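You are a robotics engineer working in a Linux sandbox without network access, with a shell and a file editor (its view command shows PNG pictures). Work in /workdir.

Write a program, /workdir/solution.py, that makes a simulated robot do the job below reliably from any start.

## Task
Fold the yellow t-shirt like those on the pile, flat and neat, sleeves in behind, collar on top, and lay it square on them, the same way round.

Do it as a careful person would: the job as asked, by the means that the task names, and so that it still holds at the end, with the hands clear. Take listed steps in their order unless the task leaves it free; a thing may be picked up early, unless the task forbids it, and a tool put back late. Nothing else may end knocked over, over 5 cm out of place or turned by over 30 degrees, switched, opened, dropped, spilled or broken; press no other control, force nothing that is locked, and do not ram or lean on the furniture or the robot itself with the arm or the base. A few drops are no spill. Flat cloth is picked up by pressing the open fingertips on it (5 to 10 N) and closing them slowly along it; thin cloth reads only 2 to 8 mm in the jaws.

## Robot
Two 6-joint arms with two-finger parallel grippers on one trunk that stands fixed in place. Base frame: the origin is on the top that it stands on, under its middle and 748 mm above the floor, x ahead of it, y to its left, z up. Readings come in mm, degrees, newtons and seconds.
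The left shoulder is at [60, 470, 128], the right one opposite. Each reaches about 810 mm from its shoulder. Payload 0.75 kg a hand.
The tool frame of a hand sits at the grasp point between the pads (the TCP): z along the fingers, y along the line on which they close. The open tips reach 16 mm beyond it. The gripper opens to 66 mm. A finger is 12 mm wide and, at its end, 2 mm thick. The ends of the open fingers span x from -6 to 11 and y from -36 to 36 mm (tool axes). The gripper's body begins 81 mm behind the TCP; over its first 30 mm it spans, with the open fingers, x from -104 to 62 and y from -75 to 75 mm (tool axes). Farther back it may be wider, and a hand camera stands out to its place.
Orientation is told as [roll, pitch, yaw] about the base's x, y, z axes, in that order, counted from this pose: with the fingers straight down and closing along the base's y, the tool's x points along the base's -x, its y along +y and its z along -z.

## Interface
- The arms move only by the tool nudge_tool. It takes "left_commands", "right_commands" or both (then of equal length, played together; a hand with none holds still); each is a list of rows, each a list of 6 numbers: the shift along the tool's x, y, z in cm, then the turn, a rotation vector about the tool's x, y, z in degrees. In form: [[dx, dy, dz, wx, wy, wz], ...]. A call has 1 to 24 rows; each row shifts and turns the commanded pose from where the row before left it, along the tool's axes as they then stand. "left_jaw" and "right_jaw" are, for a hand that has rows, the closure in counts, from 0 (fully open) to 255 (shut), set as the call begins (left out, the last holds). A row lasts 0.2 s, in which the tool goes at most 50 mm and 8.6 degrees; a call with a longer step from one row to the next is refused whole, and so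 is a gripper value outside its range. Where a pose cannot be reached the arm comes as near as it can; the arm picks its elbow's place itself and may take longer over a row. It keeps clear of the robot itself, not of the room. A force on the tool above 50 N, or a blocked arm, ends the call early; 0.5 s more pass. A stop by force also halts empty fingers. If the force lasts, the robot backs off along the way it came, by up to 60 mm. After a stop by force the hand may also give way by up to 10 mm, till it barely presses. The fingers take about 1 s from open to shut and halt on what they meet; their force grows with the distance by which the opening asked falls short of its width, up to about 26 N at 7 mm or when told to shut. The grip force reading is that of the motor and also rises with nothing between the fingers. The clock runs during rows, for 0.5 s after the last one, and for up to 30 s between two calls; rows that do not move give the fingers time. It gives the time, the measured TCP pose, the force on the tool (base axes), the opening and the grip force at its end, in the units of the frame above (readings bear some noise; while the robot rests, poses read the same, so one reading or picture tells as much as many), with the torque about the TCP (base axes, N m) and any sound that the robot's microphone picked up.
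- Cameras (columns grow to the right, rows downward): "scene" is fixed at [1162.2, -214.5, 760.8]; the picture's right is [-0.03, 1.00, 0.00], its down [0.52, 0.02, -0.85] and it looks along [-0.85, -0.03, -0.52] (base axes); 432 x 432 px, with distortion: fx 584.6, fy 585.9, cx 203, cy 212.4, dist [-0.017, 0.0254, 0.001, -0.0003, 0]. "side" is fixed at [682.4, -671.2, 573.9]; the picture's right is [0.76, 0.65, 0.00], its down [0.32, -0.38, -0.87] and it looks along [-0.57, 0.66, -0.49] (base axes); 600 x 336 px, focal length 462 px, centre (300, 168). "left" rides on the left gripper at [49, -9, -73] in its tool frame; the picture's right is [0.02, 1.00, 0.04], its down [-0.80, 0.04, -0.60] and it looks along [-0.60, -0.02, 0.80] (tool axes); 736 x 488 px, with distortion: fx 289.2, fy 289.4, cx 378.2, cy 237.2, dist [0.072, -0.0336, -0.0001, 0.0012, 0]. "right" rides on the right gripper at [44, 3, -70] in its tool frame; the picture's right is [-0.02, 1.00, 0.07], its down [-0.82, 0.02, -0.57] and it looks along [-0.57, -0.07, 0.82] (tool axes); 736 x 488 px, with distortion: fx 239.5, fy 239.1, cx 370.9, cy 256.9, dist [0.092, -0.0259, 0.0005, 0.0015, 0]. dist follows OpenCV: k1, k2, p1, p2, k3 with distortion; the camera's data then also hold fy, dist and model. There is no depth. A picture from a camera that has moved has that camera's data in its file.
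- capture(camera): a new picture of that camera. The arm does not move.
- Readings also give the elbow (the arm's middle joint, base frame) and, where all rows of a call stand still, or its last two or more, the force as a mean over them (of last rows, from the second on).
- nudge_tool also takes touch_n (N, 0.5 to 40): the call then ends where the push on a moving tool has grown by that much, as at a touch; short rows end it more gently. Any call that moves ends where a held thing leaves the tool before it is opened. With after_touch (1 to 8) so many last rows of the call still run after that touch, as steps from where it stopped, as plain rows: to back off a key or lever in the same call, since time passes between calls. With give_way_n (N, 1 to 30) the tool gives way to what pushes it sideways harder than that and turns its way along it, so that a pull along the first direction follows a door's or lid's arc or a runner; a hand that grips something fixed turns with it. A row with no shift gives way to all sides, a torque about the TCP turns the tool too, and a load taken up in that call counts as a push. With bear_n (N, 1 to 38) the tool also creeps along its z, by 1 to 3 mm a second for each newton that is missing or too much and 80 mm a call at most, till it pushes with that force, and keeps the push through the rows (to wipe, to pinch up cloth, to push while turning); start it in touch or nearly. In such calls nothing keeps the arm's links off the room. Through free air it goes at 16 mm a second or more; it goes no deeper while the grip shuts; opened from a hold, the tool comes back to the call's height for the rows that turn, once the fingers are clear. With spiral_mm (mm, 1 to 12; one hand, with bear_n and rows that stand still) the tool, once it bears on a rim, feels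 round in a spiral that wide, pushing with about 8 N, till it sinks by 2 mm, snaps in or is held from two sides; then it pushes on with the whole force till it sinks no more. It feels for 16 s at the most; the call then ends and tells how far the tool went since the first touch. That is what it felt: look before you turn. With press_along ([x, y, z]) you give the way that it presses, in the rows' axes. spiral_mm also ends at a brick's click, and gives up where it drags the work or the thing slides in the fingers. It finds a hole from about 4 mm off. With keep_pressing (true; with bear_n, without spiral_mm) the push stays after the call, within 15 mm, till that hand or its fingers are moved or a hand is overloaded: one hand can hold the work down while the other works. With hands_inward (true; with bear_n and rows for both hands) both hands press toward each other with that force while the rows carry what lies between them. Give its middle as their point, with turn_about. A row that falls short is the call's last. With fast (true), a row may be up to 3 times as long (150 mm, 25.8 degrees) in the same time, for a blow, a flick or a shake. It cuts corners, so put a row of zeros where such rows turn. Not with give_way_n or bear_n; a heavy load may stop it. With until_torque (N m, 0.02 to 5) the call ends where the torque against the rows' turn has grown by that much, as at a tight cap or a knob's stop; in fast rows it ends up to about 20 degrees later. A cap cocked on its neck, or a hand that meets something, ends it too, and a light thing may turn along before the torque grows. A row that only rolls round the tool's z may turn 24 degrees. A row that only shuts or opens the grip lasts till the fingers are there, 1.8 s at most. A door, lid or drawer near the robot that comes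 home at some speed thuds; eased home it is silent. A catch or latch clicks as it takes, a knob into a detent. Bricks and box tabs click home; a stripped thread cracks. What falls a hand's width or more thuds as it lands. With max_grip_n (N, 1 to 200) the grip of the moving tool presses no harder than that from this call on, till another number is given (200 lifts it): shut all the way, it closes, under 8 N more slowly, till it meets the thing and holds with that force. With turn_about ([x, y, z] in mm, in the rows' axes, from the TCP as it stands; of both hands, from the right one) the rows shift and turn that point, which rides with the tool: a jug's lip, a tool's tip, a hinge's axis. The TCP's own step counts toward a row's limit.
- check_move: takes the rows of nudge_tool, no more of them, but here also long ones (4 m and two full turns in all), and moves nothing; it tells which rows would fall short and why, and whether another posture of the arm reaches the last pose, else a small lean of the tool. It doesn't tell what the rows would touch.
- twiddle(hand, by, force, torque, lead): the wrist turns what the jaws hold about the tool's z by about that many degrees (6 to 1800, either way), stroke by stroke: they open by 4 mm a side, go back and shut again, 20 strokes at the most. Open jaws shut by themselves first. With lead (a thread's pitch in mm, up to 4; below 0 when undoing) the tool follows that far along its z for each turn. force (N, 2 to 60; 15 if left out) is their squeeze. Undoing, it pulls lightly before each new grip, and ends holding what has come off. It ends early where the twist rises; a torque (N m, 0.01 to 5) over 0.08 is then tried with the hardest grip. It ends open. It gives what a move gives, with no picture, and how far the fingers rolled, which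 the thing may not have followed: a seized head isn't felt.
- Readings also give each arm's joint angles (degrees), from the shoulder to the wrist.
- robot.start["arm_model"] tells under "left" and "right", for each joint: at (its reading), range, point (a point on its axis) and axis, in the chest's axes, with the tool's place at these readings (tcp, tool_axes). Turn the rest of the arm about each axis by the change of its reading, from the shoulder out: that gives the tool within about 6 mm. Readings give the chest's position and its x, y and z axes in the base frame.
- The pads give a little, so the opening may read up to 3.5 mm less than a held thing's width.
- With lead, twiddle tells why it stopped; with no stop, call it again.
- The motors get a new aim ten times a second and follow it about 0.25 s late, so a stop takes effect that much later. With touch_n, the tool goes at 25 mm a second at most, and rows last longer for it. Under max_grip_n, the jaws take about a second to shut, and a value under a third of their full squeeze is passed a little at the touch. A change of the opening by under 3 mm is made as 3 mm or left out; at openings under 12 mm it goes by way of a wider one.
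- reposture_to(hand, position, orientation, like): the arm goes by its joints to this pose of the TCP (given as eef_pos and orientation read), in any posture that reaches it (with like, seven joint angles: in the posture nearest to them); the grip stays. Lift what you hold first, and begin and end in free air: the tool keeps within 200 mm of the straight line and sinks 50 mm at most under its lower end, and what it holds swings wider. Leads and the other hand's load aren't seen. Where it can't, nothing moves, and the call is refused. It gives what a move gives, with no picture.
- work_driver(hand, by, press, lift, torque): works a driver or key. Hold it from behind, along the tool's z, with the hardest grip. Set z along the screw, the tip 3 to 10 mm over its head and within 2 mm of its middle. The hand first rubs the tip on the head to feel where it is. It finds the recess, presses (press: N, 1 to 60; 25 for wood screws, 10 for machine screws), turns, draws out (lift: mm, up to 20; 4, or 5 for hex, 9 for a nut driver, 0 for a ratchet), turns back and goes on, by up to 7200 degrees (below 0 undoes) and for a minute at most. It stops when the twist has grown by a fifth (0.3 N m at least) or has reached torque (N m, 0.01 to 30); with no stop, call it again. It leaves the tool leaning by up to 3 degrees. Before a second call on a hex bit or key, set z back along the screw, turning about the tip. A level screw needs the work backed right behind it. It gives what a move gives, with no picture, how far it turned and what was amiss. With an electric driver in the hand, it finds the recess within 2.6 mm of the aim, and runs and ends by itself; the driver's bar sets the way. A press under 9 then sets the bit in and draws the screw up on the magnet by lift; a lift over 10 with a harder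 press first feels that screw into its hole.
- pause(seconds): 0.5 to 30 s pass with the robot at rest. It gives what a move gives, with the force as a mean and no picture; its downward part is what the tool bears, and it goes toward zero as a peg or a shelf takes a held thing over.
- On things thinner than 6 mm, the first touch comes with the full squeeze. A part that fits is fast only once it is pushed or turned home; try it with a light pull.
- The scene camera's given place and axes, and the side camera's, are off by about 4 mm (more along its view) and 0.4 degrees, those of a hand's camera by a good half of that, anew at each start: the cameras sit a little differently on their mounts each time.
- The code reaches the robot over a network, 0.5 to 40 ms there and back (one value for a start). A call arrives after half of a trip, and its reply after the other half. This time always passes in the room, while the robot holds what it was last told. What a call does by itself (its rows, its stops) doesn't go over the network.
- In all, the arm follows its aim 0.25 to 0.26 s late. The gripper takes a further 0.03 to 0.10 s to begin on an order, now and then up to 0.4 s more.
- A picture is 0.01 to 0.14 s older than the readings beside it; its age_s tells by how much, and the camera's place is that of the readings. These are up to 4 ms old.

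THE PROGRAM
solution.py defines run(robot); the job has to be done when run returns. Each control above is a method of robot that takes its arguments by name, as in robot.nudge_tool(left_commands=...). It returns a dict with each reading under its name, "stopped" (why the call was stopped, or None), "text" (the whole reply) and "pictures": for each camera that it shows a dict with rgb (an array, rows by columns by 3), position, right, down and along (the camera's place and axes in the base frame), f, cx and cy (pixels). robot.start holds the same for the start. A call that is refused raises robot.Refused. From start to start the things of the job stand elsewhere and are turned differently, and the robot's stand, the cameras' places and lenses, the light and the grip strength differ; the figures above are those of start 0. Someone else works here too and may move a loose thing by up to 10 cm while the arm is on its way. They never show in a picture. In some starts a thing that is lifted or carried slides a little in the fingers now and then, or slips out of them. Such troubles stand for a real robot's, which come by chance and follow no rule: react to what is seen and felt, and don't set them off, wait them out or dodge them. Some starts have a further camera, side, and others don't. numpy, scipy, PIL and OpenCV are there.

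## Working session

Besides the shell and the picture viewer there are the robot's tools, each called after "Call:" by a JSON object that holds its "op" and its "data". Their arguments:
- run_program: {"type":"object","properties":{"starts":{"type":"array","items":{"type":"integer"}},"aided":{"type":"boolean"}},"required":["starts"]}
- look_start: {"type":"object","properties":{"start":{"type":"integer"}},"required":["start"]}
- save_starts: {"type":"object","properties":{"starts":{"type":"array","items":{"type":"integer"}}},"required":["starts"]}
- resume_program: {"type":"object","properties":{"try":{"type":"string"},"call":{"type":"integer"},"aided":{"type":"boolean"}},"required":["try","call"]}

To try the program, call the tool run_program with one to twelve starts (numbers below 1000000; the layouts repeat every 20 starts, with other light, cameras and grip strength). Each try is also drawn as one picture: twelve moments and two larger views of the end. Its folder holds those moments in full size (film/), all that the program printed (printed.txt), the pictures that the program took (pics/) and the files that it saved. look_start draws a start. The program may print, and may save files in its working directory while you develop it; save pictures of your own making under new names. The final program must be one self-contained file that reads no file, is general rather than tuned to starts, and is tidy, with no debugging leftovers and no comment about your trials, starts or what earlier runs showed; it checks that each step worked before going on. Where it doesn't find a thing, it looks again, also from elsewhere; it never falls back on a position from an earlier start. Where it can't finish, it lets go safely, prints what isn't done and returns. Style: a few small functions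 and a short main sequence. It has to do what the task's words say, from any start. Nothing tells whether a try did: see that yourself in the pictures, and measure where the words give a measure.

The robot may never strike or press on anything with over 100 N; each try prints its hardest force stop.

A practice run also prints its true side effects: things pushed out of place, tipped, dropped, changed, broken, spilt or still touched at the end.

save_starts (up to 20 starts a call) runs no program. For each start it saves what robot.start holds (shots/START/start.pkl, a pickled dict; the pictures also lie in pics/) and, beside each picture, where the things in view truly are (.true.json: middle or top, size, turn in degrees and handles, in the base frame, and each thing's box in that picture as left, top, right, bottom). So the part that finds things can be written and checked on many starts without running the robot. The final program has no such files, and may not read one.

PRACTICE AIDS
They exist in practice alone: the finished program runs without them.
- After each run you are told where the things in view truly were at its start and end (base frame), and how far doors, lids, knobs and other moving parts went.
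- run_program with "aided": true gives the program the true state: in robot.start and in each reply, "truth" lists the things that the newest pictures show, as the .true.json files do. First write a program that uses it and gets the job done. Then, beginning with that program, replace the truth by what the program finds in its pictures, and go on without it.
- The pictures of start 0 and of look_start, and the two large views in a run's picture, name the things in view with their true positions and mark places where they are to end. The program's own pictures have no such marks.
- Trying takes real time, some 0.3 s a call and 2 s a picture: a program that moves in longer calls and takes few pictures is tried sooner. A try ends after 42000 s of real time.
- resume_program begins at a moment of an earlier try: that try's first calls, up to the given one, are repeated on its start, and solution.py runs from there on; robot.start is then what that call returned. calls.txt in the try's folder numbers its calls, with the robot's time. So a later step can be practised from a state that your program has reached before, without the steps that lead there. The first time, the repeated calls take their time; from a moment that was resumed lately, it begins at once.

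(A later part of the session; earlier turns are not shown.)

```bash
cd /workdir && wc -l solution.py src/*.py && cat build.sh && sed -n 1,480p solution.py
```

```text
   947 solution.py
    58 src/dbg.py
    16 src/exp.py
    16 src/head.py
   261 src/motion.py
     2 src/opts.py
   100 src/shapes.py
   486 src/task.py
   110 src/vision.py
  1996 total
#!/bin/sh
cd /workdir
if [ "$1" = final ]; then cat src/head.py src/motion.py src/vision.py src/shapes.py src/task.py | grep -v '#DBG' > solution.py
else cat src/head.py src/motion.py src/vision.py src/shapes.py src/task.py src/dbg.py src/opts.py > solution.py; fi
python3 -c "import solution" && wc -l solution.py
"""Fold a t-shirt with two arms and lay it on the pile of folded ones.

The shirt stays face up. Both hands pinch it on a fold line and lay it down so that the part beyond
the line ends up underneath: one side, then the other, then the lower half, which is done on the pile.
Places on the table are complex numbers (x + iy, mm); in the shirt's own frame the real part runs from
the middle of the hem to the collar and the imaginary part to the left.
"""
import re
from typing import NamedTuple

import cv2
import numpy as np
from scipy import ndimage
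from scipy.spatial import ConvexHull, cKDTree
from scipy.spatial.transform import Rotation

# ---------------------------------------------------------------- geometry and arms

HANDS = ("left", "right")
SHOULDER = {"left": np.array([60.0, 470.0, 128.0]), "right": np.array([60.0, -470.0, 128.0])}
UPPER_ARM, FOREARM, HAND, ELBOW_SET = 305.9, 300.0, 199.7, 11.3
TIP = np.array([2.5, 0.0, 16.0])
HAND_BALLS = np.array([[0, 0, -55, 25], [45, 0, -85, 22], [-78, 0, -102, 40], [0, 52, -100, 32],
                       [0, -52, -100, 32], [0, 0, -145, 42], [0, 0, -200, 42]], float)
JOINT_RANGE = np.array([[-172, -100, 16, -172, -100, -172], [172, 69, 175, 172, 124, 172]])
LEANS = (np.arange(-45, 46, 7.5), np.arange(-45, 76, 7.5), np.arange(-75, 76, 7.5))


class Setback(Exception):
    """A step did not work."""


class Frame(NamedTuple):
    origin: complex
    angle: float

    def at(self, local):
        return self.origin + spin(self.angle) * local

    def local(self, spot):
        return (spot - self.origin) / spin(self.angle)


def spin(degrees):
    return np.exp(1j * np.radians(degrees))


def wrap(degrees):
    return (degrees + 180) % 360 - 180


def xyz(spot, z=0.0):
    return np.stack(np.broadcast_arrays(np.real(spot), np.imag(spot), z), -1)


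def combinations(*ranges):
    return [axis.ravel() for axis in np.meshgrid(*ranges, indexing="ij")]


def stacked(poses):
    return map(np.array, zip(*poses))


def about(axis, degrees):
    """Rotation matrices about a base axis (0, 1, 2) for an array of angles."""
    a = np.radians(np.asarray(degrees, float))
    i, j = (axis + 1) % 3, (axis + 2) % 3
    m = np.zeros(a.shape + (3, 3))
    m[..., axis, axis] = 1
    m[..., i, i] = m[..., j, j] = np.cos(a)
    m[..., j, i], m[..., i, j] = np.sin(a), -np.sin(a)
    return m


def attitude(yaw, tilt=0.0, roll=0.0):
    """Tool axes for a pinched ridge along yaw; the fingers point along it by tilt, to its left by roll."""
    return about(2, yaw) @ about(0, roll) @ about(1, 180 - np.asarray(tilt, float))


def forward(hand, q):
    """Fingertip position and tool axes for six joint angles."""
    waist = about(2, q[0])
    forearm = waist @ about(1, q[1] + q[2])
    axes = forearm @ about(2, q[3]) @ about(1, q[4]) @ about(2, q[5])
    wrist = SHOULDER[hand] + UPPER_ARM * (waist @ about(1, q[1] + ELBOW_SET))[:, 2] + FOREARM * forearm[:, 2]
    return wrist + axes @ (TIP + [0, 0, HAND]), axes


def inverse(hand, tip, axes):
    """Joint angles, elbow and shoulder-to-wrist distance for fingertip poses."""
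    w = tip - axes @ (TIP + [0, 0, HAND]) - SHOULDER[hand]
    span = np.linalg.norm(w, axis=-1)
    waist = np.degrees(np.arctan2(w[..., 1], w[..., 0]))
    line = np.degrees(np.arccos(w[..., 2] / span))

    def corner(near, far):
        return np.degrees(np.arccos(np.clip((near ** 2 + span ** 2 - far ** 2) / (2 * near * span), -1, 1)))

    upper, fore = line - corner(UPPER_ARM, FOREARM), line + corner(FOREARM, UPPER_ARM)
    m = np.swapaxes(about(2, waist) @ about(1, fore), -1, -2) @ axes
    wrist = np.degrees([np.arctan2(m[..., 1, 2], m[..., 0, 2]), np.arccos(np.clip(m[..., 2, 2], -1, 1)),
                        np.arctan2(m[..., 2, 1], -m[..., 2, 0])])
    elbow = SHOULDER[hand] + UPPER_ARM * (about(2, waist) @ about(1, upper))[..., 2]
    return np.stack([waist, upper - ELBOW_SET, fore - upper + ELBOW_SET, *wrist], -1), elbow, span


def arm_balls(hand, tip, axes, elbow=None):
    """Centres and radii of balls that cover the hand and the forearm."""
    elbow = inverse(hand, tip, axes)[1] if elbow is None else elbow
    balls = np.asarray(tip)[..., None, :] + (HAND_BALLS[:, :3] - TIP) @ np.swapaxes(axes, -1, -2)
    wrist = balls[..., -1:, :]
    forearm = wrist + np.linspace(0.2, 1, 5)[:, None] * (elbow[..., None, :] - wrist)
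    return np.concatenate([balls, forearm], -2), np.r_[HAND_BALLS[:, 3], 40, 36, 32, 40, 48]


def clash(first, second):
    """By how much two arms' balls come too near to each other."""
    gaps = np.linalg.norm(first[0][..., None, :] - second[0][..., None, :, :], axis=-1) - first[1][:, None] - second[1]
    return np.maximum(12 - gaps.min((-1, -2)), 0)


def strain(hand, tip, axes, floor, other=None):
    """By how much (mm or degrees) poses pass the arm's limits or come too near to anything; 0 is fine."""
    q, elbow, span = inverse(hand, tip, axes)
    balls, radii = arm_balls(hand, tip, axes, elbow)
    spots, bottom = balls[..., 0] + 1j * balls[..., 1], balls[..., 2] - radii
    mast = abs(spots) - radii - np.interp(bottom, [50, 70, 140], [58, 40, 25])
    own_base = abs(spots[..., :7] - complex(*SHOULDER[hand][:2])) - radii[:7] - 95
    over = [span - 600, q[..., 1] - 67, -70 - q[..., 1], q[..., 2] - 172, abs(q[..., 3]) - 115,
            12 - q[..., 4], q[..., 4] - 119, abs(q[..., 5]) - 165,
            (floor(spots) + 10 - bottom).max(-1), 8 - mast.min(-1), -own_base.min(-1)]
    return np.maximum(over, 0).sum(0) + (0 if other is None else clash((balls, radii), other))


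def lean_along(hand, tips, yaws, wishes, weights, floor, others):
    """Tool axes along a path: the smoothest (twist, tilt, roll) that keep near the wishes and within reach."""
    grid = np.stack(np.meshgrid(*LEANS, indexing="ij"), -1)
    turned = attitude(*np.moveaxis(grid, -1, 0))
    totals, wrist = [], None
    for tip, yaw, wish, weight, other in zip(tips, yaws, wishes, weights, others):
        cost = ((grid - wish) ** 2 * weight).sum(-1) + 3000 * strain(hand, tip, about(2, yaw) @ turned, floor, other)
        wrists = inverse(hand, tip, about(2, yaw) @ turned)[0][..., 5]
        if totals:
            before = totals[-1]
            for axis, values in enumerate(LEANS):
                jump = 4 * (values[:, None] - values) ** 2
                before = np.moveaxis((np.moveaxis(before, axis, -1)[..., None, :] + jump).min(-1), -1, axis)
            cost += before + 1e6 * (abs(wrists - wrist) > 120)
        totals.append(cost)
        wrist = wrists.flat[cost.argmin()]
    grid, leans = grid.reshape(-1, 3), []
    for total in totals[::-1]:
        jump = 4 * ((grid - leans[-1]) ** 2).sum(-1) if leans else 0
        leans.append(grid[np.argmin(total.ravel() + jump)])
    twist, tilt, roll = np.transpose(leans[::-1])
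    return attitude(yaws + twist, tilt, roll)


def softness(hand, spot):
    """By how many mm a newton lifts the hand at that spot."""
    return 1 / (0.5 + 2e5 / abs(spot - complex(*SHOULDER[hand][:2])) ** 2)


def in_steps(paths, step):
    """The paths from their first poses on, cut into equally many steps that are short enough for a row."""
    poses = {hand: [] for hand in paths}
    for legs in zip(*(zip(path, path[1:]) for path in paths.values())):
        turns = [Rotation.from_matrix(b[1] @ a[1].T).as_rotvec() for a, b in legs]
        count = int(0.999 + max(1, *(np.linalg.norm(b[0] - a[0]) / step for a, b in legs),
                                *(np.degrees(np.linalg.norm(turn)) / 8.4 for turn in turns)))
        for hand, (a, b), turn in zip(paths, legs, turns):
            poses[hand] += [(a[0] + share * (b[0] - a[0]), Rotation.from_rotvec(share * turn).as_matrix() @ a[1])
                            for share in np.arange(1, count + 1) / count]
    return poses


PARKED = {"left": (np.array([330.0, 430.0, 280.0]), attitude(0)), "right": (np.array([330.0, -520.0, 280.0]), attitude(0))}


class Arms:
    """Both arms, moved by absolute fingertip poses that are corrected for the joints' errors."""

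    def __init__(self, robot, floor):
        self.robot, self.floor = robot, floor
        self.errors = {hand: np.zeros(12) for hand in HANDS}
        self.readings = dict(robot.pause(seconds=0.5))
        self.sent = {hand: self.reading(hand) for hand in HANDS}

    def reading(self, hand):
        axes = Rotation.from_euler("xyz", self.readings[hand + "_orientation"], degrees=True).as_matrix() @ attitude(0)
        return np.array(self.readings[hand + "_eef_pos"]) + axes @ TIP, axes

    def shifted(self, hand, pose, sign):
        """The true pose for one that the motors read (sign 1), or the reverse (-1), kept within the joints' range."""
        return forward(hand, np.clip(inverse(hand, *pose)[0] + sign * self.errors[hand][:6], *JOINT_RANGE))

    def aim(self, hand, rise=0.0):
        tip, axes = self.shifted(hand, self.sent[hand], 1)
        return tip + [0, 0, rise], axes

    def follow(self, paths, step=45.0, opening=None):
        """Pass through the poses, all hands in step."""
        paths = {hand: [self.shifted(hand, pose, -1) for pose in path] for hand, path in paths.items()}
        for _ in range(9):
            paths = in_steps({hand: [self.sent[hand], *path] for hand, path in paths.items()}, step)
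            done = self.nudge({hand: path[:24] for hand, path in paths.items()}, opening)
            paths = {hand: path[done:] for hand, path in paths.items()}
            if not any(paths.values()):
                return
        raise Setback("an arm could not follow its path")

    def nudge(self, poses, opening):
        """Send one call and return how many of its rows ran."""
        args = {}
        for hand, path in poses.items():
            args[hand + "_commands"] = [
                [*(r0.T @ (p1 - r1 @ TIP - p0 + r0 @ TIP) / 10).tolist(),
                 *Rotation.from_matrix(r0.T @ r1).as_rotvec(degrees=True).tolist()]
                for (p0, r0), (p1, r1) in zip([self.sent[hand], *path], path)]
            if opening is not None:
                args[hand + "_jaw"] = int(round(255 * (1 - opening / 66)))
        self.readings.update(self.robot.nudge_tool(**args))
        shortfalls = re.findall(r"(left|right) hand out of reach.*?row (\d+).*?short by ([\d.]+) mm", self.readings["text"])
        rows = min([*map(len, poses.values()), *(int(row) for _, row, _ in shortfalls)])
        self.sent.update({hand: path[rows - 1] for hand, path in poses.items()})
        if self.readings["stopped"] or any(self.lag(hand) > 40 for hand in poses):
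            self.sent.update({hand: self.reading(hand) for hand in poses})
            raise Setback(self.readings["stopped"] or "an arm did not get where it was sent")
        self.sent.update({hand: self.reading(hand) for hand, _, short in shortfalls if float(short) > 5})
        return rows

    def set_fingers(self, hands, opening):
        self.nudge({hand: [self.sent[hand]] * 9 for hand in hands}, opening)

    def width(self, hand):
        return self.readings[hand + "_grip_width"]

    def lag(self, hand):
        return np.linalg.norm(self.reading(hand)[0] - self.sent[hand][0])

    def against_sag(self, hand, path):
        """The path, shifted to make up for what the hand now lacks, less and less toward its end."""
        lack = self.sent[hand][0] - self.reading(hand)[0] + [0, 0, 5 * softness(hand, complex(*path[0][0][:2]))]
        return [(tip + share * lack, axes) for (tip, axes), share in zip(path, 1 - np.linspace(0, 1, len(path)) ** 2)]

    def raised(self, hand, pose):
        """Joint angles for the pose, lifted clear of what lies on the table as far as the arm allows."""
        tips = pose[0] + np.linspace(0, 1, 8)[:, None] * [0, 0, max(0, 160 - pose[0][2])]
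        return inverse(hand, tips[np.argmin(30 * strain(hand, tips, pose[1], self.floor) - tips[:, 2])], pose[1])[0]

    def route(self, hand, goal, aside):
        """Poses up, across and down to the goal; aside, the hand turns while the arm is swung outward."""
        first, last = self.raised(hand, self.aim(hand)), self.raised(hand, goal)
        joints = np.linspace(first, last, 4)
        if aside:
            joints[1:3] = first, last
            joints[1:3, 0] = -25 * np.sign(SHOULDER[hand][1])
        joints = [first, *(q for a, b in zip(joints, joints[1:]) for q in np.linspace(a, b, 4)[1:])]
        return [forward(hand, q) for q in joints] + [goal]

    def travel(self, goals):
        """Move the empty, open hands to their goals; a hand with none is parked."""
        goals, options = {**PARKED, **goals}, []
        for aside in ((0, 0), (0, 1), (1, 0), (1, 1)):
            paths = {hand: self.route(hand, goals[hand], way) for hand, way in zip(HANDS, aside)}
            risk = sum(strain(hand, *stacked(path[1:-2]), self.floor).sum() for hand, path in paths.items())
            for waits in ((0, 0), (0, 10), (10, 0)):
                timed = {hand: [self.aim(hand)] * wait + path + path[-1:] * (max(waits) - wait)
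                         for (hand, path), wait in zip(paths.items(), waits)}
                (balls, radii), right = (arm_balls(hand, *stacked(path)) for hand, path in timed.items())
                options.append((risk + 3 * clash((balls, radii + 15), right).max() + 8 * sum(aside) + sum(waits), timed))
        self.follow(min(options, key=lambda option: option[0])[1], opening=66)


# ---------------------------------------------------------------- seeing

FINGER = np.array([[[13, 30, 19], [-8, 30, 19], [13, 40, 19]], [[22, 30, -75], [-18, 30, -75], [30, 85, -75]]], float)
ERROR_SIZES = np.array([1.0, 0.7, 0.8, 2.2, 1.6, 2.2, 2.5, 2.5, 3.0, 0.25, 0.25, 0.25])
CELL, CORNER, CELLS = 2.0, -150 - 700j, (500, 650)
EYE, GAZE = np.array([47.0, 0.0, -72.0]), np.array([-0.29, 0.0, 0.957])


class View:
    """A picture of a hand's camera, sorted into yellow cloth (1), hidden (0) and anything else (-1)."""

    def __init__(self, hand, picture, tip, axes):
        self.hand, self.joints = hand, inverse(hand, tip, axes)[0]
        self.place = axes.T @ (picture["position"] - tip)
        self.facing = axes.T @ np.transpose([picture["right"], picture["down"], picture["along"]])
        self.lens = np.array([[picture["f"], 0, picture["cx"]], [0, picture.get("fy", picture["f"]), picture["cy"]], [0, 0, 1]])
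        self.bend = np.array(picture.get("dist", np.zeros(5)), float)
        red, green, blue = cv2.split(cv2.GaussianBlur(picture["rgb"].astype(np.float32), (0, 0), 0.8) + 6)
        hidden = np.ones(red.shape, np.uint8)
        hidden[2:-2, 2:-2] = 0
        for side in (1, -1):
            finger = np.linspace(*FINGER * [1, side, 1], 30).reshape(-1, 3) - TIP
            spots = self.pixels((finger - self.place) @ self.facing, bent=False)
            cv2.fillConvexPoly(hidden, cv2.convexHull(spots[np.isfinite(spots[:, 0])].astype(np.int32)), 1)
        yellowness, redness = np.log(green / blue), np.log(red / green)
        sure = (redness > -0.15) & (redness < yellowness - 0.05) & (green > 45) & (hidden == 0)
        sure &= yellowness > np.clip(0.7 * np.percentile(yellowness * sure, 99), 0.25, 0.5)
        level, tint, bright = np.median([yellowness[sure], redness[sure], green[sure]], 1) if sure.any() else (1, 0.3, 100)
        yellow = (yellowness - 1.5 * np.maximum(redness - tint, 0) > 0.5 * level) & (redness > -0.15) & (green > 0.25 * bright)
        dark = ((green < 0.3 * bright) & ~yellow).astype(np.uint8)
        hidden |= cv2.dilate(cv2.erode(dark, np.ones((9, 9))), np.ones((15, 15)))
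        self.label = np.where(hidden, 0, np.where(yellow, 1, -1)).astype(np.float32)
        self.glow = green - blue

    def pixels(self, points, bent=True):
        """Picture places of points in the camera's frame; NaN where they are out of its sight."""
        x, y = np.moveaxis(points[..., :2] / np.where(points[..., 2:] > 1, points[..., 2:], np.nan), -1, 0)
        if bent:
            k1, k2, p1, p2, k3 = self.bend
            r = x * x + y * y
            gain = np.where((r < 4) & (3 * k1 * r + 5 * k2 * r * r > -0.6), 1 + r * (k1 + r * (k2 + r * k3)), np.nan)
            x, y = x * gain + 2 * p1 * x * y + p2 * (r + 2 * x * x), y * gain + 2 * p2 * x * y + p1 * (r + 2 * y * y)
        return np.stack([x, y], -1) * self.lens.diagonal()[:2] + self.lens[:2, 2]

    def pose(self, errors):
        """Where the camera truly stood, given the errors of the joints and of the camera's mount."""
        error = errors[self.hand]
        tip, axes = forward(self.hand, self.joints + error[:6])
        return tip + axes @ (self.place + error[6:9]), axes @ Rotation.from_rotvec(error[9:], degrees=True).as_matrix() @ self.facing

    def labels(self, errors, points):
        eye, axes = self.pose(errors)
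        spots = np.nan_to_num(self.pixels((points - eye) @ axes), nan=-9).astype(np.float32)
        return cv2.remap(self.label, spots, None, cv2.INTER_LINEAR)

    def edge_rays(self):
        """Pairs of rays, in the camera's frame, through points on the cloth's edges and a step along them."""
        pairs = [np.zeros((1, 2, 2))]
        blind = cv2.dilate((self.label == 0).astype(np.uint8), np.ones((9, 9)))
        for line in cv2.findContours((self.label > 0).astype(np.uint8), cv2.RETR_EXTERNAL, cv2.CHAIN_APPROX_NONE)[0]:
            if cv2.contourArea(line) > 600:
                line = line[:, 0]
                along = ndimage.gaussian_filter1d(line.astype(float), 3, axis=0, order=1, mode="wrap")
                along /= np.linalg.norm(along, axis=1, keepdims=True) + 1e-9
                across, steps = along[:, ::-1] * [1, -1], np.arange(-3, 3.5, 0.5)
                slope = np.diff(sample(self.glow.T, line + steps[:, None, None] * across), axis=0) ** 2 + 1e-9
                exact = line + across * ((steps[1:] - 0.25) @ slope / slope.sum(0))[:, None]
                pairs.append(np.stack([exact, exact + along], 1)[blind[line[:, 1], line[:, 0]] == 0][::3])
        pairs = np.concatenate(pairs)
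        flat = cv2.undistortPointsIter(pairs.reshape(-1, 1, 2), self.lens, self.bend, None, None, (3, 30, 1e-6))
        flat = flat.reshape(-1, 2, 2)[1:]
        return np.insert(flat[(flat[:, 0] ** 2).sum(1) < 2], 2, 1, axis=2)


def sample(image, points):
    return ndimage.map_coordinates(image, np.moveaxis(points, -1, 0), order=1, mode="nearest")


def calibrate(views, belongs):
    """Joint and camera errors and the cloth's height that make its edges agree in all views, and their misfit."""
    sizes = np.r_[ERROR_SIZES, ERROR_SIZES, 8.0]
    rays, state = [view.edge_rays() for view in views], np.zeros(25)

    def unpack(values):
        return dict(zip(HANDS, np.split((values * sizes)[:24], 2))), values[24] * sizes[24]

    def ground(values):
        errors, height = unpack(values)
        cast = [(eye, pairs @ axes.T) for pairs, (eye, axes) in zip(rays, (view.pose(errors) for view in views))]
        return [eye[:2] + ray[..., :2] * (height - eye[2]) / np.minimum(ray[..., 2:], -1e-3) for eye, ray in cast]

    rays = [pairs[belongs(spots[:, 0] @ [1, 1j])] for pairs, spots in zip(rays, ground(state))]
    owner = np.repeat(np.arange(len(views)), [len(pairs) for pairs in rays])
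    for slack in (30, 20, 12, 8, 5, 3, 2, 1.5, 1, 1, 1):
        spots, ahead = np.moveaxis(np.concatenate(ground(state)), 1, 0)
        normals = (ahead - spots)[:, ::-1] * [1, -1] / np.linalg.norm(ahead - spots, axis=1, keepdims=True)
        moves = np.stack([np.concatenate(ground(state + step))[:, 0] - spots for step in np.eye(25) / 100], -1) * 100
        keys, rows, gaps = np.c_[spots, (10 + 2 * slack) * normals], [], []
        for k in np.unique(owner):
            distance, nearest = cKDTree(keys[owner == k]).query(keys)
            i = np.flatnonzero((owner != k) & (distance < 5 + 2.5 * slack))
            j = np.flatnonzero(owner == k)[nearest[i]]
            rows.append(np.einsum("na,nab->nb", normals[j], moves[i] - moves[j]))
            gaps.append((normals[j] * (spots[i] - spots[j])).sum(1))
        rows, gaps = np.concatenate(rows), np.concatenate(gaps)
        weighted = rows.T * 0.3 / len(views) / (slack ** 2 + gaps ** 2)
        state -= np.linalg.solve(weighted @ rows + np.eye(25), weighted @ gaps + state)
    return *unpack(state), np.median(abs(gaps))


LEFT_HALF = np.array([0, 151j, 230 + 151j, 218 + 187j, 299 + 238j, 358 + 138j, 384 + 70j, 398 + 50j, 388 + 25j, 385])
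SHIRT = np.r_[LEFT_HALF, LEFT_HALF[-2::-1].conj()]
PRINT = np.array([232 + 45j, 245 + 60j, 290 + 10j, 312 - 10j, 280 - 35j, 232 - 52j])
NECK, MIDDLE = 385, 200


def trimmed(left=np.inf, right=np.inf, below=0.0):
    """The shirt's outline with its sides or its lower part folded away."""
    return np.maximum(SHIRT.real, below) + 1j * np.clip(SHIRT.imag, -right, left)


FOLDED = trimmed(84, 84, 207)


def border(outline):
    """Points along an outline and their outward normals."""
    sides = [(a, b, int(abs(b - a) / 8)) for a, b in zip(outline, outline[1:]) if abs(b - a) > 14]
    return (np.concatenate([a + (b - a) * (np.arange(n) + 0.5) / n for a, b, n in sides]),
            np.concatenate([[1j * (b - a) / abs(b - a)] * n for a, b, n in sides]))


def beyond(corners, spots):
    """How far spots lie outside the convex hull of the corners (negative inside)."""
    faces = ConvexHull(xyz(corners)[:, :2]).equations
    return (xyz(spots, 1.0) @ faces.T).max(-1)


class Plan:
    """Several views merged into a plan of the table at one height: cloth 1, unseen 0, else -1."""

    def __init__(self, views, errors, height):
        spots = CORNER + CELL * (np.arange(CELLS[0])[:, None] + 1j * np.arange(CELLS[1]))
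        labels = np.array([view.labels(errors, xyz(spots, height)) for view in views])
        self.cells = np.sign(np.where(labels < 0, 1.6 * labels, labels).sum(0))

    def cloth(self, spots):
        return sample(self.cells, xyz((spots - CORNER) / CELL)[..., :2])

    def edge(self, frame, points, normals, reach):
        """How far along its normal the cloth's edge lies from each point of a frame; NaN where none is seen."""
        steps = np.arange(-reach, reach + 1.0)[:, None]
        values = self.cloth(frame.at(points + steps * normals))
        crossing = (values[1:-2] > 0) & (values[2:-1] <= 0) & (values[3:] < 0)
        nearest = np.argmin(np.where(crossing, abs(steps[1:-2]), np.inf), 0)
        return np.where(crossing.any(0), nearest + 1.5 - reach, np.nan)

    def search(self, outline, avoid=None):
        """The frame in which an outline with the print on its chest matches best, and how well (up to 1)."""
        coarse = cv2.resize(self.cells, None, fx=0.2, fy=0.2, interpolation=cv2.INTER_AREA)
        spots = CORNER + CELL * (2 + 2j + 5 * (np.arange(len(coarse))[:, None] + 1j * np.arange(coarse.shape[1])))
        if avoid is not None:
            coarse[beyond(avoid, spots) < 0] = -1
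        middle, found = (outline.real.min() + NECK) / 2, []
        for angle in range(-180, 180, 8):
            body, mark = (cv2.fillPoly(np.zeros((71, 71), np.float32), [np.int32(
                1.6 * xyz(spin(angle) * (corners - middle))[:, 1::-1] + 560)], 1, shift=4) for corners in (outline, PRINT))
            kernel = 2 * body - cv2.dilate(body, np.ones((7, 7))) - 2.5 * mark
            scores = cv2.filter2D(coarse, -1, kernel / abs(kernel).sum(), borderType=cv2.BORDER_CONSTANT)
            found.append((scores.max(), angle, spots.flat[scores.argmax()] - spin(angle) * middle))
        score, angle, origin = max(found)
        return self.fit(Frame(origin, angle), *border(outline)), score

    def fit(self, frame, points, normals, slacks=(15, 10, 6, 4, 3)):
        """The frame, moved so that these points of it lie on the cloth's edges."""
        slopes = np.c_[normals.real, normals.imag, (1j * (points - points.mean()) / normals).real / 100]
        for slack in slacks:
            gaps = self.edge(frame, points, normals, 10 + 2 * slack)
            weighted = slopes.T * np.nan_to_num(1 / (1 + (gaps / slack) ** 2))
            x, y, turn = np.linalg.solve(weighted @ slopes + 0.2 * np.eye(3), weighted @ np.nan_to_num(gaps))
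            angle = frame.angle + np.degrees(turn / 100)
            frame = Frame(frame.at(points.mean() + x + 1j * y) - spin(angle) * points.mean(), angle)
        return frame

    def fit_near(self, frame, outline, spot):
        """The frame of the cloth round one spot of an outline, which a rumple may have pulled aside."""
        points, normals = border(outline)
        near = abs(points - spot) < 170
        points, normals = points[near], normals[near]
        x, y, turn = combinations(np.arange(-66, 67, 6), np.arange(-66, 67, 6), np.arange(-32, 33, 4))
        origins, angles = frame.at(spot + x + 1j * y - spin(turn) * spot), frame.angle + turn
        inside, outside = (self.cloth(Frame(origins, angles).at((points + step * normals)[:, None])) for step in (-6, 6))
        best = np.argmax(np.average(inside - outside, 0, np.exp(-abs(points - spot) / 200))
                         - np.hypot(x, y) / 250 - abs(turn) / 250)
        return self.fit(Frame(origins[best], angles[best]), points, normals, (6, 4, 3, 3))


def viewpoint(hand, target, floor, offset, wrist, distance):
    """A reachable pose whose camera looks at the target from about that offset and distance."""
    yaw, tilt, roll, far = combinations(np.arange(0, 360, 15), np.arange(-45, 31, 7.5), np.arange(-37.5, 38, 7.5),
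                                        distance - np.arange(0, 121, 40))
    axes = attitude(yaw, tilt, roll)
    eye = target - far[:, None] * (axes @ GAZE)
    tip = eye + axes @ (TIP - EYE)
    cost = (np.linalg.norm((eye - target - xyz(offset))[:, :2], axis=1) + 1.2 * (distance - far)
            + 2 * abs(inverse(hand, tip, axes)[0][:, 5] - wrist)
            + 100 * (strain(hand, tip, axes, floor) + np.maximum(170 - tip[:, 2], 0) + np.maximum(130 - tip[:, 0], 0)))
```

```bash
cd /workdir && sed -n 480,950p solution.py
```

```text
            + 100 * (strain(hand, tip, axes, floor) + np.maximum(170 - tip[:, 2], 0) + np.maximum(130 - tip[:, 0], 0)))
    return tip[cost.argmin()], axes[cost.argmin()]


# ---------------------------------------------------------------- the work place

PLATES = np.array([165 - 365j, -170 - 365j, -170 - 575j, 165 - 575j])
SPREAD, ONE_SIDE_IN, STRIP = range(3)
CURL = 15


class Shirt(NamedTuple):
    plan: Plan
    frame: Frame
    stage: int


class Grip(NamedTuple):
    spot: complex
    yaw: float
    tilt: float

    def heel(self):
        """How far the corner of a tilted fingertip reaches below its middle."""
        return 8.5 * abs(spin(self.tilt).imag)


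class Landing(NamedTuple):
    """The fingers' tilt and lean, their place from the pile's folded edge, and how much farther out the right hand grips."""
    tilt: float
    lean: float
    end: complex
    outward: float


class Bench:
    """The arms and what they have found out about the table and the pile."""

    def __init__(self, robot):
        self.robot, self.arms = robot, Arms(robot, self.floor)
        self.table, self.pile_top, self.pile = 0.0, 60.0, None
        self.half_width = self.pile_end = self.pile_print = self.known_table = self.shirt_spot = None

    def floor(self, spots):
        if self.pile is None:
            return self.pile_top + 60
        local = self.pile.local(spots) - 300
        outside = np.maximum(abs(local.real) - 100, abs(local.imag) - 90)
        return np.interp(outside, [15, 45], [self.pile_top + 5, self.table])

    def picture(self, hand):
        picture = self.robot.capture(camera=hand)["pictures"][hand]
        return View(hand, picture, *self.arms.reading(hand))

    def look(self, hand, spot, height, shots):
        """Views of a spot, one for each (offset of the camera, wrist angle, distance)."""
        views = []
        for shot in shots:
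            self.arms.travel({hand: viewpoint(hand, xyz(spot, height), self.floor, *shot)})
            views.append(self.picture(hand))
        return views

    def plan(self, views, height):
        return Plan(views, self.arms.errors, height)

    def locate(self):
        """Look round till the shirt and the pile are seen; return their rough frames and the views."""
        views = []
        for x, y in ((300, 200), (450, 100), (200, 330), (450, 350)):
            for hand, side in zip(HANDS, (1, -1)):
                views += self.look(hand, x + 1j * side * y, 0, [(0, -90 * side, 520), (0, 90 * side, 520)])
            shirt, shirt_score = self.plan(views, 0).search(SHIRT)
            pile, pile_score = self.plan(views, 45).search(FOLDED, avoid=shirt.at(SHIRT))
            if min(shirt_score, pile_score) > 0.4:
                return shirt, pile, views
        raise Setback("the shirt and the pile were not both found")

    def survey(self):
        """Find the shirt and the pile, and calibrate the arms on the shirt's outline."""
        for _ in range(3):
            shirt, pile, views = self.locate()
            for hand, side in (("right", -1), ("left", 1)):
                views += self.look(hand, shirt.at(220), 0, [(150 + 100j * side, 110 * side, 470), (-80j * side, 35 * side, 380),
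                                                            (-170, -35 * side, 500), (230j * side, -110 * side, 450)])
            errors, height, misfit = calibrate(
                views, lambda spots: (beyond(shirt.at(SHIRT), spots) < 45) & (beyond(pile.at(FOLDED), spots) > 40))
            if misfit < 2:
                self.arms.errors, self.table, self.pile, self.shirt_spot = errors, height - 3, pile, shirt.at(220)
                self.known_table = np.r_[shirt.at(SHIRT), pile.at(FOLDED), PLATES]
                return
        raise Setback("the views of the shirt do not agree")

    def find_print(self, views, frame):
        """The middle of a shirt's print, and the height at which the views agree on it."""
        heights = self.table + np.arange(15.0, 160)
        patch = frame.at(np.dot([1, 1j], combinations(np.arange(222, 360, 3), np.arange(-69, 70, 3))))
        labels = sum(view.labels(self.arms.errors, xyz(patch, heights[:, None])) for view in views)
        best = (labels ** 2).sum(1).argmax()
        return np.average(patch, weights=(labels[best] < 0) + 1e-9), heights[best]

    def pile_views(self):
        return self.look("left", self.pile.at(300), self.pile_top, [(120j, -45, 400), (0, 0, 400), (-120j, 45, 400)])

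    def measure_pile(self):
        """The place, height and size of the pile's top shirt; its print gives the height in stereo."""
        for _ in range(3):
            middle, views = self.pile.at(300), self.pile_views()
            pile, score = self.plan(views, self.pile_top - 6).search(FOLDED, avoid=self.shirt_spot + 130 * spin(np.arange(0, 360, 45)))
            if score < 0.5:
                continue
            self.pile_print, self.pile_top = self.find_print(views, pile)
            plan = self.plan(views, self.pile_top - 6)
            self.pile = plan.fit(pile, *border(FOLDED))
            points, normals = border(FOLDED)
            gaps = plan.edge(self.pile, points, normals, 20)
            self.half_width = 84 + np.nanmean(gaps[abs(normals.imag) > 0.99])
            self.pile_end = 207 - np.nanmedian(gaps[normals.real < -0.99])
            if abs(self.pile.at(300) - middle) < 60 and np.isfinite(self.half_width + self.pile_end):
                return
        raise Setback("the pile was not found")

    def find_shirt(self, stages):
        """The shirt on the table and the one of these stages that it is in."""
        views = []
        for hand, wrists in (("right", (-90, 90)), ("right", (45, -45)), ("left", (-60, 60))):
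            views += self.look(hand, self.shirt_spot, self.table, [(0, wrist, 520) for wrist in wrists])
            plan = self.plan(views, self.table + 7)
            found = [(*plan.search(self.outline(stage), avoid=self.pile.at(FOLDED)), stage) for stage in stages]
            frame, score, stage = max(found, key=lambda match: match[1])
            points, normals = border(self.outline(stage))
            if stage == ONE_SIDE_IN:
                frame = plan.fit(frame, points[points.imag < 70], normals[points.imag < 70])
            seen = np.mean(plan.cloth(frame.at(points)) != 0)
            if score > 0.5:
                self.shirt_spot = frame.at(220)
                if seen > 0.98 or hand == "left":
                    return Shirt(plan, frame, stage)
        raise Setback("the shirt does not lie spread out on the table")

    def outline(self, stage):
        return trimmed(*[self.half_width] * stage)

    def crowding(self, spots):
        """By how much outlines overlap the pile or the robot's feet, or leave the known part of the table."""
        over = [30 - beyond(self.pile.at(FOLDED), spots), 70 - abs(spots), -0.5 * beyond(PLATES, spots),
                0.5 * (beyond(self.known_table, spots) - 35)]
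        return np.maximum(over, 0).max(-1).sum(0)

    def best_grip(self, hand, spot, ridge, turn=0.0, other=None):
        """Cost and grip of the easiest pinch along a ridge from which the hand can still turn by that much."""
        twist, flip, tilt = combinations(np.arange(-30, 31, 10), (0, 180), np.arange(-30, 46, 7.5))
        yaw = np.asarray(ridge)[..., None] + twist + flip
        tip, axes = xyz(np.asarray(spot)[..., None], self.table + 5), attitude(yaw, tilt)
        wrist = inverse(hand, tip, axes)[0][..., 5]
        cost = (sum(20 * strain(hand, tip + [0, 0, rise], axes, self.floor, other) for rise in (0, 45))
                + 5 * np.maximum(abs(wrist - turn) - 150, 0) + 0.1 * abs(wrist - turn / 2) + abs(tilt) + twist ** 2 / 12)
        best = cost.argmin(-1)
        return cost.min(-1), Grip(spot, ridge + (twist + flip)[best], tilt[best])

    def line_grips(self, spots, turn=0.0):
        """Grips for both hands along the line through their spots, with room between the arms."""
        ridge = np.angle(spots["right"] - spots["left"], deg=True)
        right = self.best_grip("right", spots["right"], ridge, turn)[1]
        balls, radii = arm_balls("right", xyz(right.spot, self.table + 25), attitude(right.yaw, right.tilt))
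        return {"left": self.best_grip("left", spots["left"], ridge, turn, (balls, radii + 10))[1], "right": right}

    def approach(self, plan, grips):
        """Bring the hands over their spots and make sure that the shirt still lies as in the plan."""
        self.arms.travel({hand: (xyz(grip.spot, self.table + 55), attitude(grip.yaw, grip.tilt)) for hand, grip in grips.items()})
        self.arms.sent.update({hand: self.arms.reading(hand) for hand in grips if self.arms.lag(hand) > 18})
        patch = np.dot([1, 1j], combinations(np.arange(-140, 141, 5), np.arange(-140, 141, 5)))
        spots = np.concatenate([grip.spot + patch for grip in grips.values()])
        expected = np.fix(1.01 * plan.cloth(spots + 18 * spin(np.arange(0, 360, 45))[:, None]).mean(0))
        agreement = self.plan([self.picture(hand) for hand in grips], self.table + 10).cloth(spots) * expected
        agreement = agreement[(agreement != 0) & (beyond(self.pile.at(FOLDED), spots) > 40)]
        if (agreement < 0).sum() > 0.2 * len(agreement):
            raise Setback("the shirt is no longer where it was seen")

    def press(self, grips, opening, forces):
        """Lower the fingertips till they press on the cloth with these forces."""
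        arms, forces = self.arms, dict(zip(HANDS, forces))
        give = {hand: softness(hand, grip.spot) for hand, grip in grips.items()}
        arms.follow({hand: [(xyz(grip.spot, self.table + (3 if forces[hand] else 7) + grip.heel() - forces[hand] * give[hand]),
                             attitude(grip.yaw, grip.tilt))] for hand, grip in grips.items()}, 10, opening)
        for _ in range(4):
            lack = {hand: forces[hand] - arms.readings[hand + "_force"][2] for hand in grips if forces[hand]}
            if all(-6 < value < 2.5 for value in lack.values()):
                break
            arms.follow({hand: [arms.aim(hand, -np.clip(lack[hand] * give[hand], -6, 7))] for hand in lack})

    def pinch(self, plan, grips, opening, thickness):
        """Press the open fingertips on the cloth and close them along it; again and harder where they take too little."""
        self.approach(plan, grips)
        for force in (12, 15, 17):
            self.arms.set_fingers(grips, opening)
            self.press(grips, opening, (force, force))
            self.arms.set_fingers(grips, 0)
            grips = {hand: grip for hand, grip in grips.items() if self.arms.width(hand) < thickness}
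            if not grips:
                return
            opening = min(opening + 6, 66)
        if min(map(self.arms.width, grips)) < 1:
            raise Setback("a pinch took no cloth")

    def paths(self, grips, keys, spread=1.0, curl=0.0, firmness=1.0):
        """Poses of both hands for keys of (spot between them, turn, height, lean, the lean's weight).

        With a positive lean the fingers point to the left of the line from the right hand to the left.
        """
        left, right = grips["left"].spot, grips["right"].spot
        keys = np.array([((left + right) / 2, 0, self.table + 4, 0, 0.1), *keys], complex)
        steps = [np.linspace(a, b, 2 + int(np.linalg.norm((b - a)[:3] * [1, 3, 1]) / 45))[1:] for a, b in zip(keys, keys[1:])]
        middle, *rest = np.concatenate([keys[:1], *steps]).T
        turn, height, lean, weight = np.real(rest)
        paths, others, begun = {}, [None] * len(turn), np.minimum(np.arange(len(turn)) / 3, 1)
        for hand, grip in grips.items():
            tips = xyz(middle + (grip.spot - middle[0]) * spin(turn) * (1 + (spread - 1) * begun), height)
            way = np.sign((spin(grip.yaw) / (left - right)).real)
            wishes = [(0, grip.tilt + curl * share, way * value) for value, share in zip(lean, begun)]
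            weights = [(50, 50, 50)] + [(4 * firmness, 1.5 * firmness, value) for value in weight[1:]]
            paths[hand] = list(zip(tips, lean_along(hand, tips, grip.yaw + turn, wishes, weights, self.floor, others)))
            others = [arm_balls(hand, *pose) for pose in paths[hand]]
        return {hand: path[1:] for hand, path in paths.items()}

    def carry(self, paths, step=32):
        self.arms.follow(paths, step)
        if min(map(self.arms.width, paths)) < 1:
            raise Setback("the cloth slipped out of a hand")

    def release(self, opening=26, distance=35):
        """Open the fingers, draw them back and lift them."""
        arms = self.arms
        rises = {hand: 2 + 20 * softness(hand, complex(*arms.aim(hand)[0][:2])) ** 2 for hand in HANDS}
        arms.follow({hand: [arms.aim(hand, rise)] for hand, rise in rises.items()}, max(rises.values()) / 4, opening)
        poses = {hand: arms.aim(hand) for hand in HANDS}
        arms.follow({hand: [(tip - distance * axes[:, 2] + [0, 0, rise], axes) for rise in (rises[hand], 40)]
                     for hand, (tip, axes) in poses.items()}, 20)

    def let_go(self):
        """Lower what the hands still hold as far as is safe, and release it."""
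        if min(map(self.arms.width, HANDS)) < 12:
            paths = {}
            for hand in HANDS:
                tip, axes = self.arms.aim(hand)
                tips = tip - np.linspace(0, 1, 12)[:, None] * [0, 0, max(0, tip[2] - self.floor(complex(*tip[:2])) - 30)]
                paths[hand] = [(tips[np.argmin(30 * strain(hand, tips, axes, self.floor) + tips[:, 2])], axes)]
            self.arms.follow(paths, 25)
            self.release()


# ---------------------------------------------------------------- the folds

def fold_line(shirt, across):
    """The spots for the left hand (at the hem) and the right (at the shoulder) on a line along the shirt.

    The line runs a little inward toward the hem, so that the lower half hides under the upper one.
    """
    spots = {}
    for hand, end, way in (("left", 0.955j * across, -1), ("right", 372 + 1.045j * across, 1)):
        frame = shirt.plan.fit_near(shirt.frame, SHIRT, end - 26 * way - 26j) if shirt.stage == SPREAD else shirt.frame
        gaps = shirt.plan.edge(frame, end + 1j * np.arange(-8, 9, 4), way, 110)
        if np.isnan(gaps).all():
            raise Setback("the end of a fold line was not seen")
        spots[hand] = frame.at(end + way * (np.nanmedian(gaps) - 26))
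    return spots


def turned_over(shirt):
    """A part of the left side that lies turned over: a frame on its crease that points to where it belongs, and its depth."""
    cells = np.arange(0, 400, 4)[:, None] + 1j * np.arange(0, 240, 4)
    whole, mark = (cv2.fillPoly(np.zeros(cells.shape), [np.int32(xyz(corners)[:, 1::-1] / 4)], 1) for corners in (SHIRT, PRINT))
    whole, cloth = ndimage.binary_erosion(whole, iterations=2), shirt.plan.cloth(shirt.frame.at(cells)) >= 0
    parts, count = ndimage.label(whole & ~cloth & ~ndimage.binary_dilation(mark, iterations=3))
    part = max((parts == label for label in range(1, count + 2)), key=np.sum)
    crease, missing = cells[ndimage.binary_dilation(part) & whole & cloth], cells[part]
    if not 10 < len(crease) < len(missing) / 5:
        return None
    way = 1j * np.sqrt(((crease - crease.mean()) ** 2).sum())
    way *= np.sign(((missing.mean() - crease.mean()) / way).real) / abs(way)
    local = (missing - crease.mean()) / way
    foot = crease.mean() + 1j * way * np.average(local.imag, weights=local.real ** 2)
    if local.real.max() < 55:
        return None
    return Frame(shirt.frame.at(foot), shirt.frame.angle + np.angle(way, deg=True)), local.real.max() + 10


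def stroke_open(bench, shirt, crease, depth, clearance):
    """Hold the shirt down with one hand and brush the turned-over part outward with the other."""
    spots = {"right": crease.at(np.array([-depth - 100])), "left": crease.at(np.linspace(-depth - 5, 0.4 * depth, 5))}
    yaw, tilt = combinations(np.arange(0, 360, 15), np.arange(-37.5, 46, 7.5))
    axes, grips, other = attitude(yaw, tilt), {}, None
    for hand, way in (("right", 1), ("left", -1)):
        tips = xyz(spots[hand], bench.table + np.array([[8], [55], [90]])).reshape(-1, 1, 3)
        best = np.argmin(strain(hand, tips, axes, bench.floor, other).sum(0) + 5 * (tilt < 0)
                         + 20 * np.linalg.norm(axes[..., 2] - attitude(crease.angle, 30 * way)[:, 2], axis=1))
        grips[hand], other = Grip(spots[hand][0], yaw[best], tilt[best]), arm_balls(hand, tips[0, 0], axes[best])
    bench.approach(shirt.plan, grips)
    bench.press(grips, 16, (0, 8))
    tips = xyz(spots["left"], bench.table + clearance + grips["left"].heel() + np.array([0, 0, 1, 8, 20]))
    bench.arms.follow({"left": [(tip, axes[best]) for tip in tips]}, 14)
    bench.release()


def folding_place(bench):
    """Where to lay the shirt with its first side tucked in, so that the arms can do all the folds."""
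    x, y, angle = combinations(np.arange(195, 376, 18), np.arange(-240, -59, 18), np.arange(-135, -82, 7.5))
    frames = Frame(x + 1j * y - MIDDLE * spin(angle), angle)
    cost = 10 * bench.crowding(frames.at(border(bench.outline(ONE_SIDE_IN))[0][::3, None]).T)
    for hand, along, way in (("left", 26, -1), ("right", 351, 1)):
        cost += bench.best_grip(hand, frames.at(along - 90j), angle)[0]
        for edge in (1, -1):
            tips = xyz(frames.at(along + 80j * edge), bench.table + 15)
            cost += 0.7 * np.min([strain(hand, tips, attitude(angle + flip, 0, roll * edge), bench.floor)
                                  for flip, roll in ((0, -40), (180, 40))], 0)
        cost += 20 * strain(hand, xyz(frames.at(MIDDLE + 12 + 50j * way), bench.table + np.array([[5], [60]])),
                            attitude(angle - 90 * way, 42), bench.floor).max(0)
    return Frame(frames.origin[cost.argmin()], angle[cost.argmin()])


def tuck_left_side(bench, shirt):
    """Lift the shirt by a line along its left side, turn it and lay it down on the part beyond the line."""
    across = bench.half_width + 1.5
    spots, goal = fold_line(shirt, across), folding_place(bench)
    line, start = spots["right"] - spots["left"], sum(spots.values()) / 2
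    angle = np.angle(line, deg=True)
    turn = wrap(goal.angle - angle + 90) - 90
    grips = bench.line_grips(spots, turn)
    keys = [(start - 1j * spin(angle) * back, share * turn, bench.table + height, 0, 0.1)
            for back, share, height in ((18, 0, 80), (78, 0.15, 300))]
    keys += [(goal.at(188 + 1j * (across - back)), turn, bench.table + height, lean, weight)
             for back, height, lean, weight in ((255, across + 258, 0, 0.1), (310, across + 222, 0, 0.1), (205, 150, 10, 0.1),
                                                (65, 25, 40, 0.3), (8, 14, 45, 1))]
    paths = bench.paths(grips, keys, spread=max(1, 315 / abs(line)) + 0.025, firmness=2)
    bench.pinch(shirt.plan, grips, 54, 2.7)
    bench.carry(paths, 35)
    bench.release()


def tuck_right_side(bench, shirt):
    """Raise the right side by its fold line till the sleeve hangs free, and lay it back on the sleeve."""
    left = shirt.plan.edge(shirt.frame, np.arange(160, 221, 10) + 1j * bench.half_width, 1j, 45)
    spots = fold_line(shirt, np.median(np.clip(np.nan_to_num(left, nan=-11), -15, 0)) + 4.3 - bench.half_width)
    angle = np.angle(spots["right"] - spots["left"], deg=True)
    grips = bench.line_grips(spots)
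    keys = [(sum(spots.values()) / 2 + 1j * spin(angle) * back, 0, bench.table + height, -lean, weight)
            for back, height, lean, weight in ((18, 50, 0, 0.1), (140, 170, 0, 0.1), (95, 115, 10, 0.1),
                                               (30, 35, 40, 0.3), (5, 16, 45, 2))]
    paths = bench.paths(grips, keys, spread=1.0125)
    bench.pinch(shirt.plan, grips, 54, 2.7)
    bench.carry(paths, 30)
    bench.release()


def measure_strip(bench, shirt):
    """A frame on the middle line of the strip, with the collar where the outline has it, and the strip's half width."""
    plan, along = shirt.plan, np.arange(150.0, 351, 10)
    points, normals = border(bench.outline(STRIP))
    sides = abs(normals.imag) > 0.99
    frame = plan.fit(shirt.frame, points[sides], normals[sides], (15, 15))
    left, right = (np.nanmedian(plan.edge(frame, along + 1j * side * bench.half_width, 1j * side, 40)) for side in (1, -1))
    neck = np.nanmedian(plan.edge(frame, NECK + 1j * np.arange(-20, 21, 5), 1, 40))
    if not np.isfinite(left + right + neck):
        raise Setback("the edges of the folded sides were not seen")
    return Frame(frame.at(neck + 0.5j * (left - right)), frame.angle), bench.half_width + (left + right) / 2


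def best_landing(bench, half):
    """How to hold the strip over the pile with the hands that far from its middle, as the right arm's reach allows.

    The more the fingers point forward, the farther the fold falls ahead of them when they open.
    """
    tilt, lean, short, outward = combinations((37.5, 45), np.arange(-60, 46, 7.5), np.arange(0, 19, 3), np.arange(0, 19, 3))
    end = np.interp(lean, (-60, 45), (32, 17)) + short * (0.5 + 1j)
    tips = xyz(bench.pile.at(bench.pile_end + end + 1j * (half + outward)), bench.pile_top + 31)
    best = np.argmin(30 * strain("right", tips, attitude(bench.pile.angle - 90, tilt + CURL, lean), bench.floor)
                     + 3 * tilt - lean + 15 * short + 3 * outward)
    return Landing(tilt[best], lean[best], end[best], outward[best])


def way_to_pile(bench, fold, landing):
    """Keys that peel the strip off the table by its fold, carry it to the pile and lay it down from the collar's end."""
    _, lean, end, outward = landing
    turn, top, early = wrap(bench.pile.angle - fold.angle) + 3, bench.pile_top, min(0, lean / 3)
    keys = [(fold.at(ahead), 0, bench.table + height, ahead / 3, 0.1) for ahead, height in ((18, 50), (90, 160), (81, 230))]
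    keys.append((fold.at(-50), 0.15 * turn, top + 220, 0, 0.3))
    for back, height, share, weight in ((189, 218, 0, 0.3), (186, 195, 0, 0.3), (184, 168, 0, 0.3), (100, 112, 0.3, 0.3),
                                        (42 + end.real / 2, 58, 0.8, 0.5), (end.real, 31, 1, 3)):
        spot = bench.pile.at(bench.pile_end + back + 1j * (end.imag + outward * (share - 0.5) + 3))
        keys.append((spot, turn, top + height, early + share * (lean - early), weight))
    return keys


def fold_onto_pile(bench, shirt):
    """Lift the strip by its middle and lay it on the pile with the lower half underneath."""
    frame, half_width = measure_strip(bench, shirt)
    half = max(38, 48 + 1.7 * (half_width - 84))
    landing = best_landing(bench, half)
    fold = Frame(frame.at(bench.pile_end - 5 - min(landing.lean, 0) / 6 + 0.5j * landing.outward), frame.angle)
    grips = {hand: Grip(fold.at(1j * way * (half + landing.outward / 2)), fold.angle - 90 * way, landing.tilt)
             for hand, way in zip(HANDS, (-1, 1))}
    paths = bench.paths(grips, way_to_pile(bench, fold, landing), spread=1 + 3.5 / half, curl=CURL, firmness=4)
    hanging = max(index for index, (tip, _) in enumerate(paths["left"]) if tip[2] > bench.pile_top + 190)
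    bench.pinch(shirt.plan, grips, 64, 5.4)
    bench.carry({hand: path[:hanging + 1] for hand, path in paths.items()})
    bench.carry({hand: bench.arms.against_sag(hand, path[hanging:]) for hand, path in paths.items()})
    bench.release(38, 55)


def pat_flat(bench):
    """Press the air out of the shirt on the pile with the open fingertips."""
    along, across, height = combinations((335, 280, 228), (-20, 20), (60, 13, 13, 60))
    tips = xyz(bench.pile.at(along + 1j * across), bench.pile_top + height)
    axes = min((attitude(bench.pile.angle + flip) for flip in (0, 180)), key=lambda axes: strain("left", tips, axes, bench.floor).sum())
    bench.arms.travel({"left": (tips[0], axes)})
    bench.arms.follow({"left": [(tip, axes) for tip in tips]}, 14)


def fold_shirt(bench):
    """Look at the shirt and do the step that its state calls for, till it lies on the pile."""
    stages, strokes = {SPREAD}, 0
    for _ in range(10):
        try:
            bench.let_go()
            shirt = bench.find_shirt(stages)
            flap = shirt.stage == SPREAD and strokes < 3 and turned_over(shirt)
            if flap:
                strokes += 1
                stroke_open(bench, shirt, *flap, clearance=9 - 2 * strokes)
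            elif shirt.stage == SPREAD:
                stages.add(ONE_SIDE_IN)
                tuck_left_side(bench, shirt)
            elif shirt.stage == ONE_SIDE_IN:
                stages.add(STRIP)
                tuck_right_side(bench, shirt)
            else:
                bench.measure_pile()
                return fold_onto_pile(bench, shirt)
        except Setback as setback:
            print("Setback:", setback)
    raise Setback("the shirt is not folded onto the pile")


def check_pile(bench):
    """Make sure that the shirt lies face up and square on the pile."""
    views = bench.pile_views()
    spot, height = bench.find_print(views, bench.pile)
    gaps = bench.plan(views, (bench.pile_top + height) / 2).edge(bench.pile, *border(FOLDED), 60)
    if height < bench.pile_top + 8 or abs(spot - bench.pile_print) > 35:
        raise Setback("the shirt does not lie face up on the middle of the pile")
    if np.sum(gaps > 31) > 2:
        raise Setback("the shirt sticks out over the edge of the pile")


def run(robot):
    bench = Bench(robot)
    try:
        bench.survey()
        bench.measure_pile()
        fold_shirt(bench)
        pat_flat(bench)
        check_pile(bench)
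    except (Setback, robot.Refused, ValueError) as setback:
        print("Not done:", setback)
    try:
        bench.let_go()
        bench.arms.travel({})
    except (Setback, robot.Refused) as setback:
        print("The hands are not parked:", setback)
```

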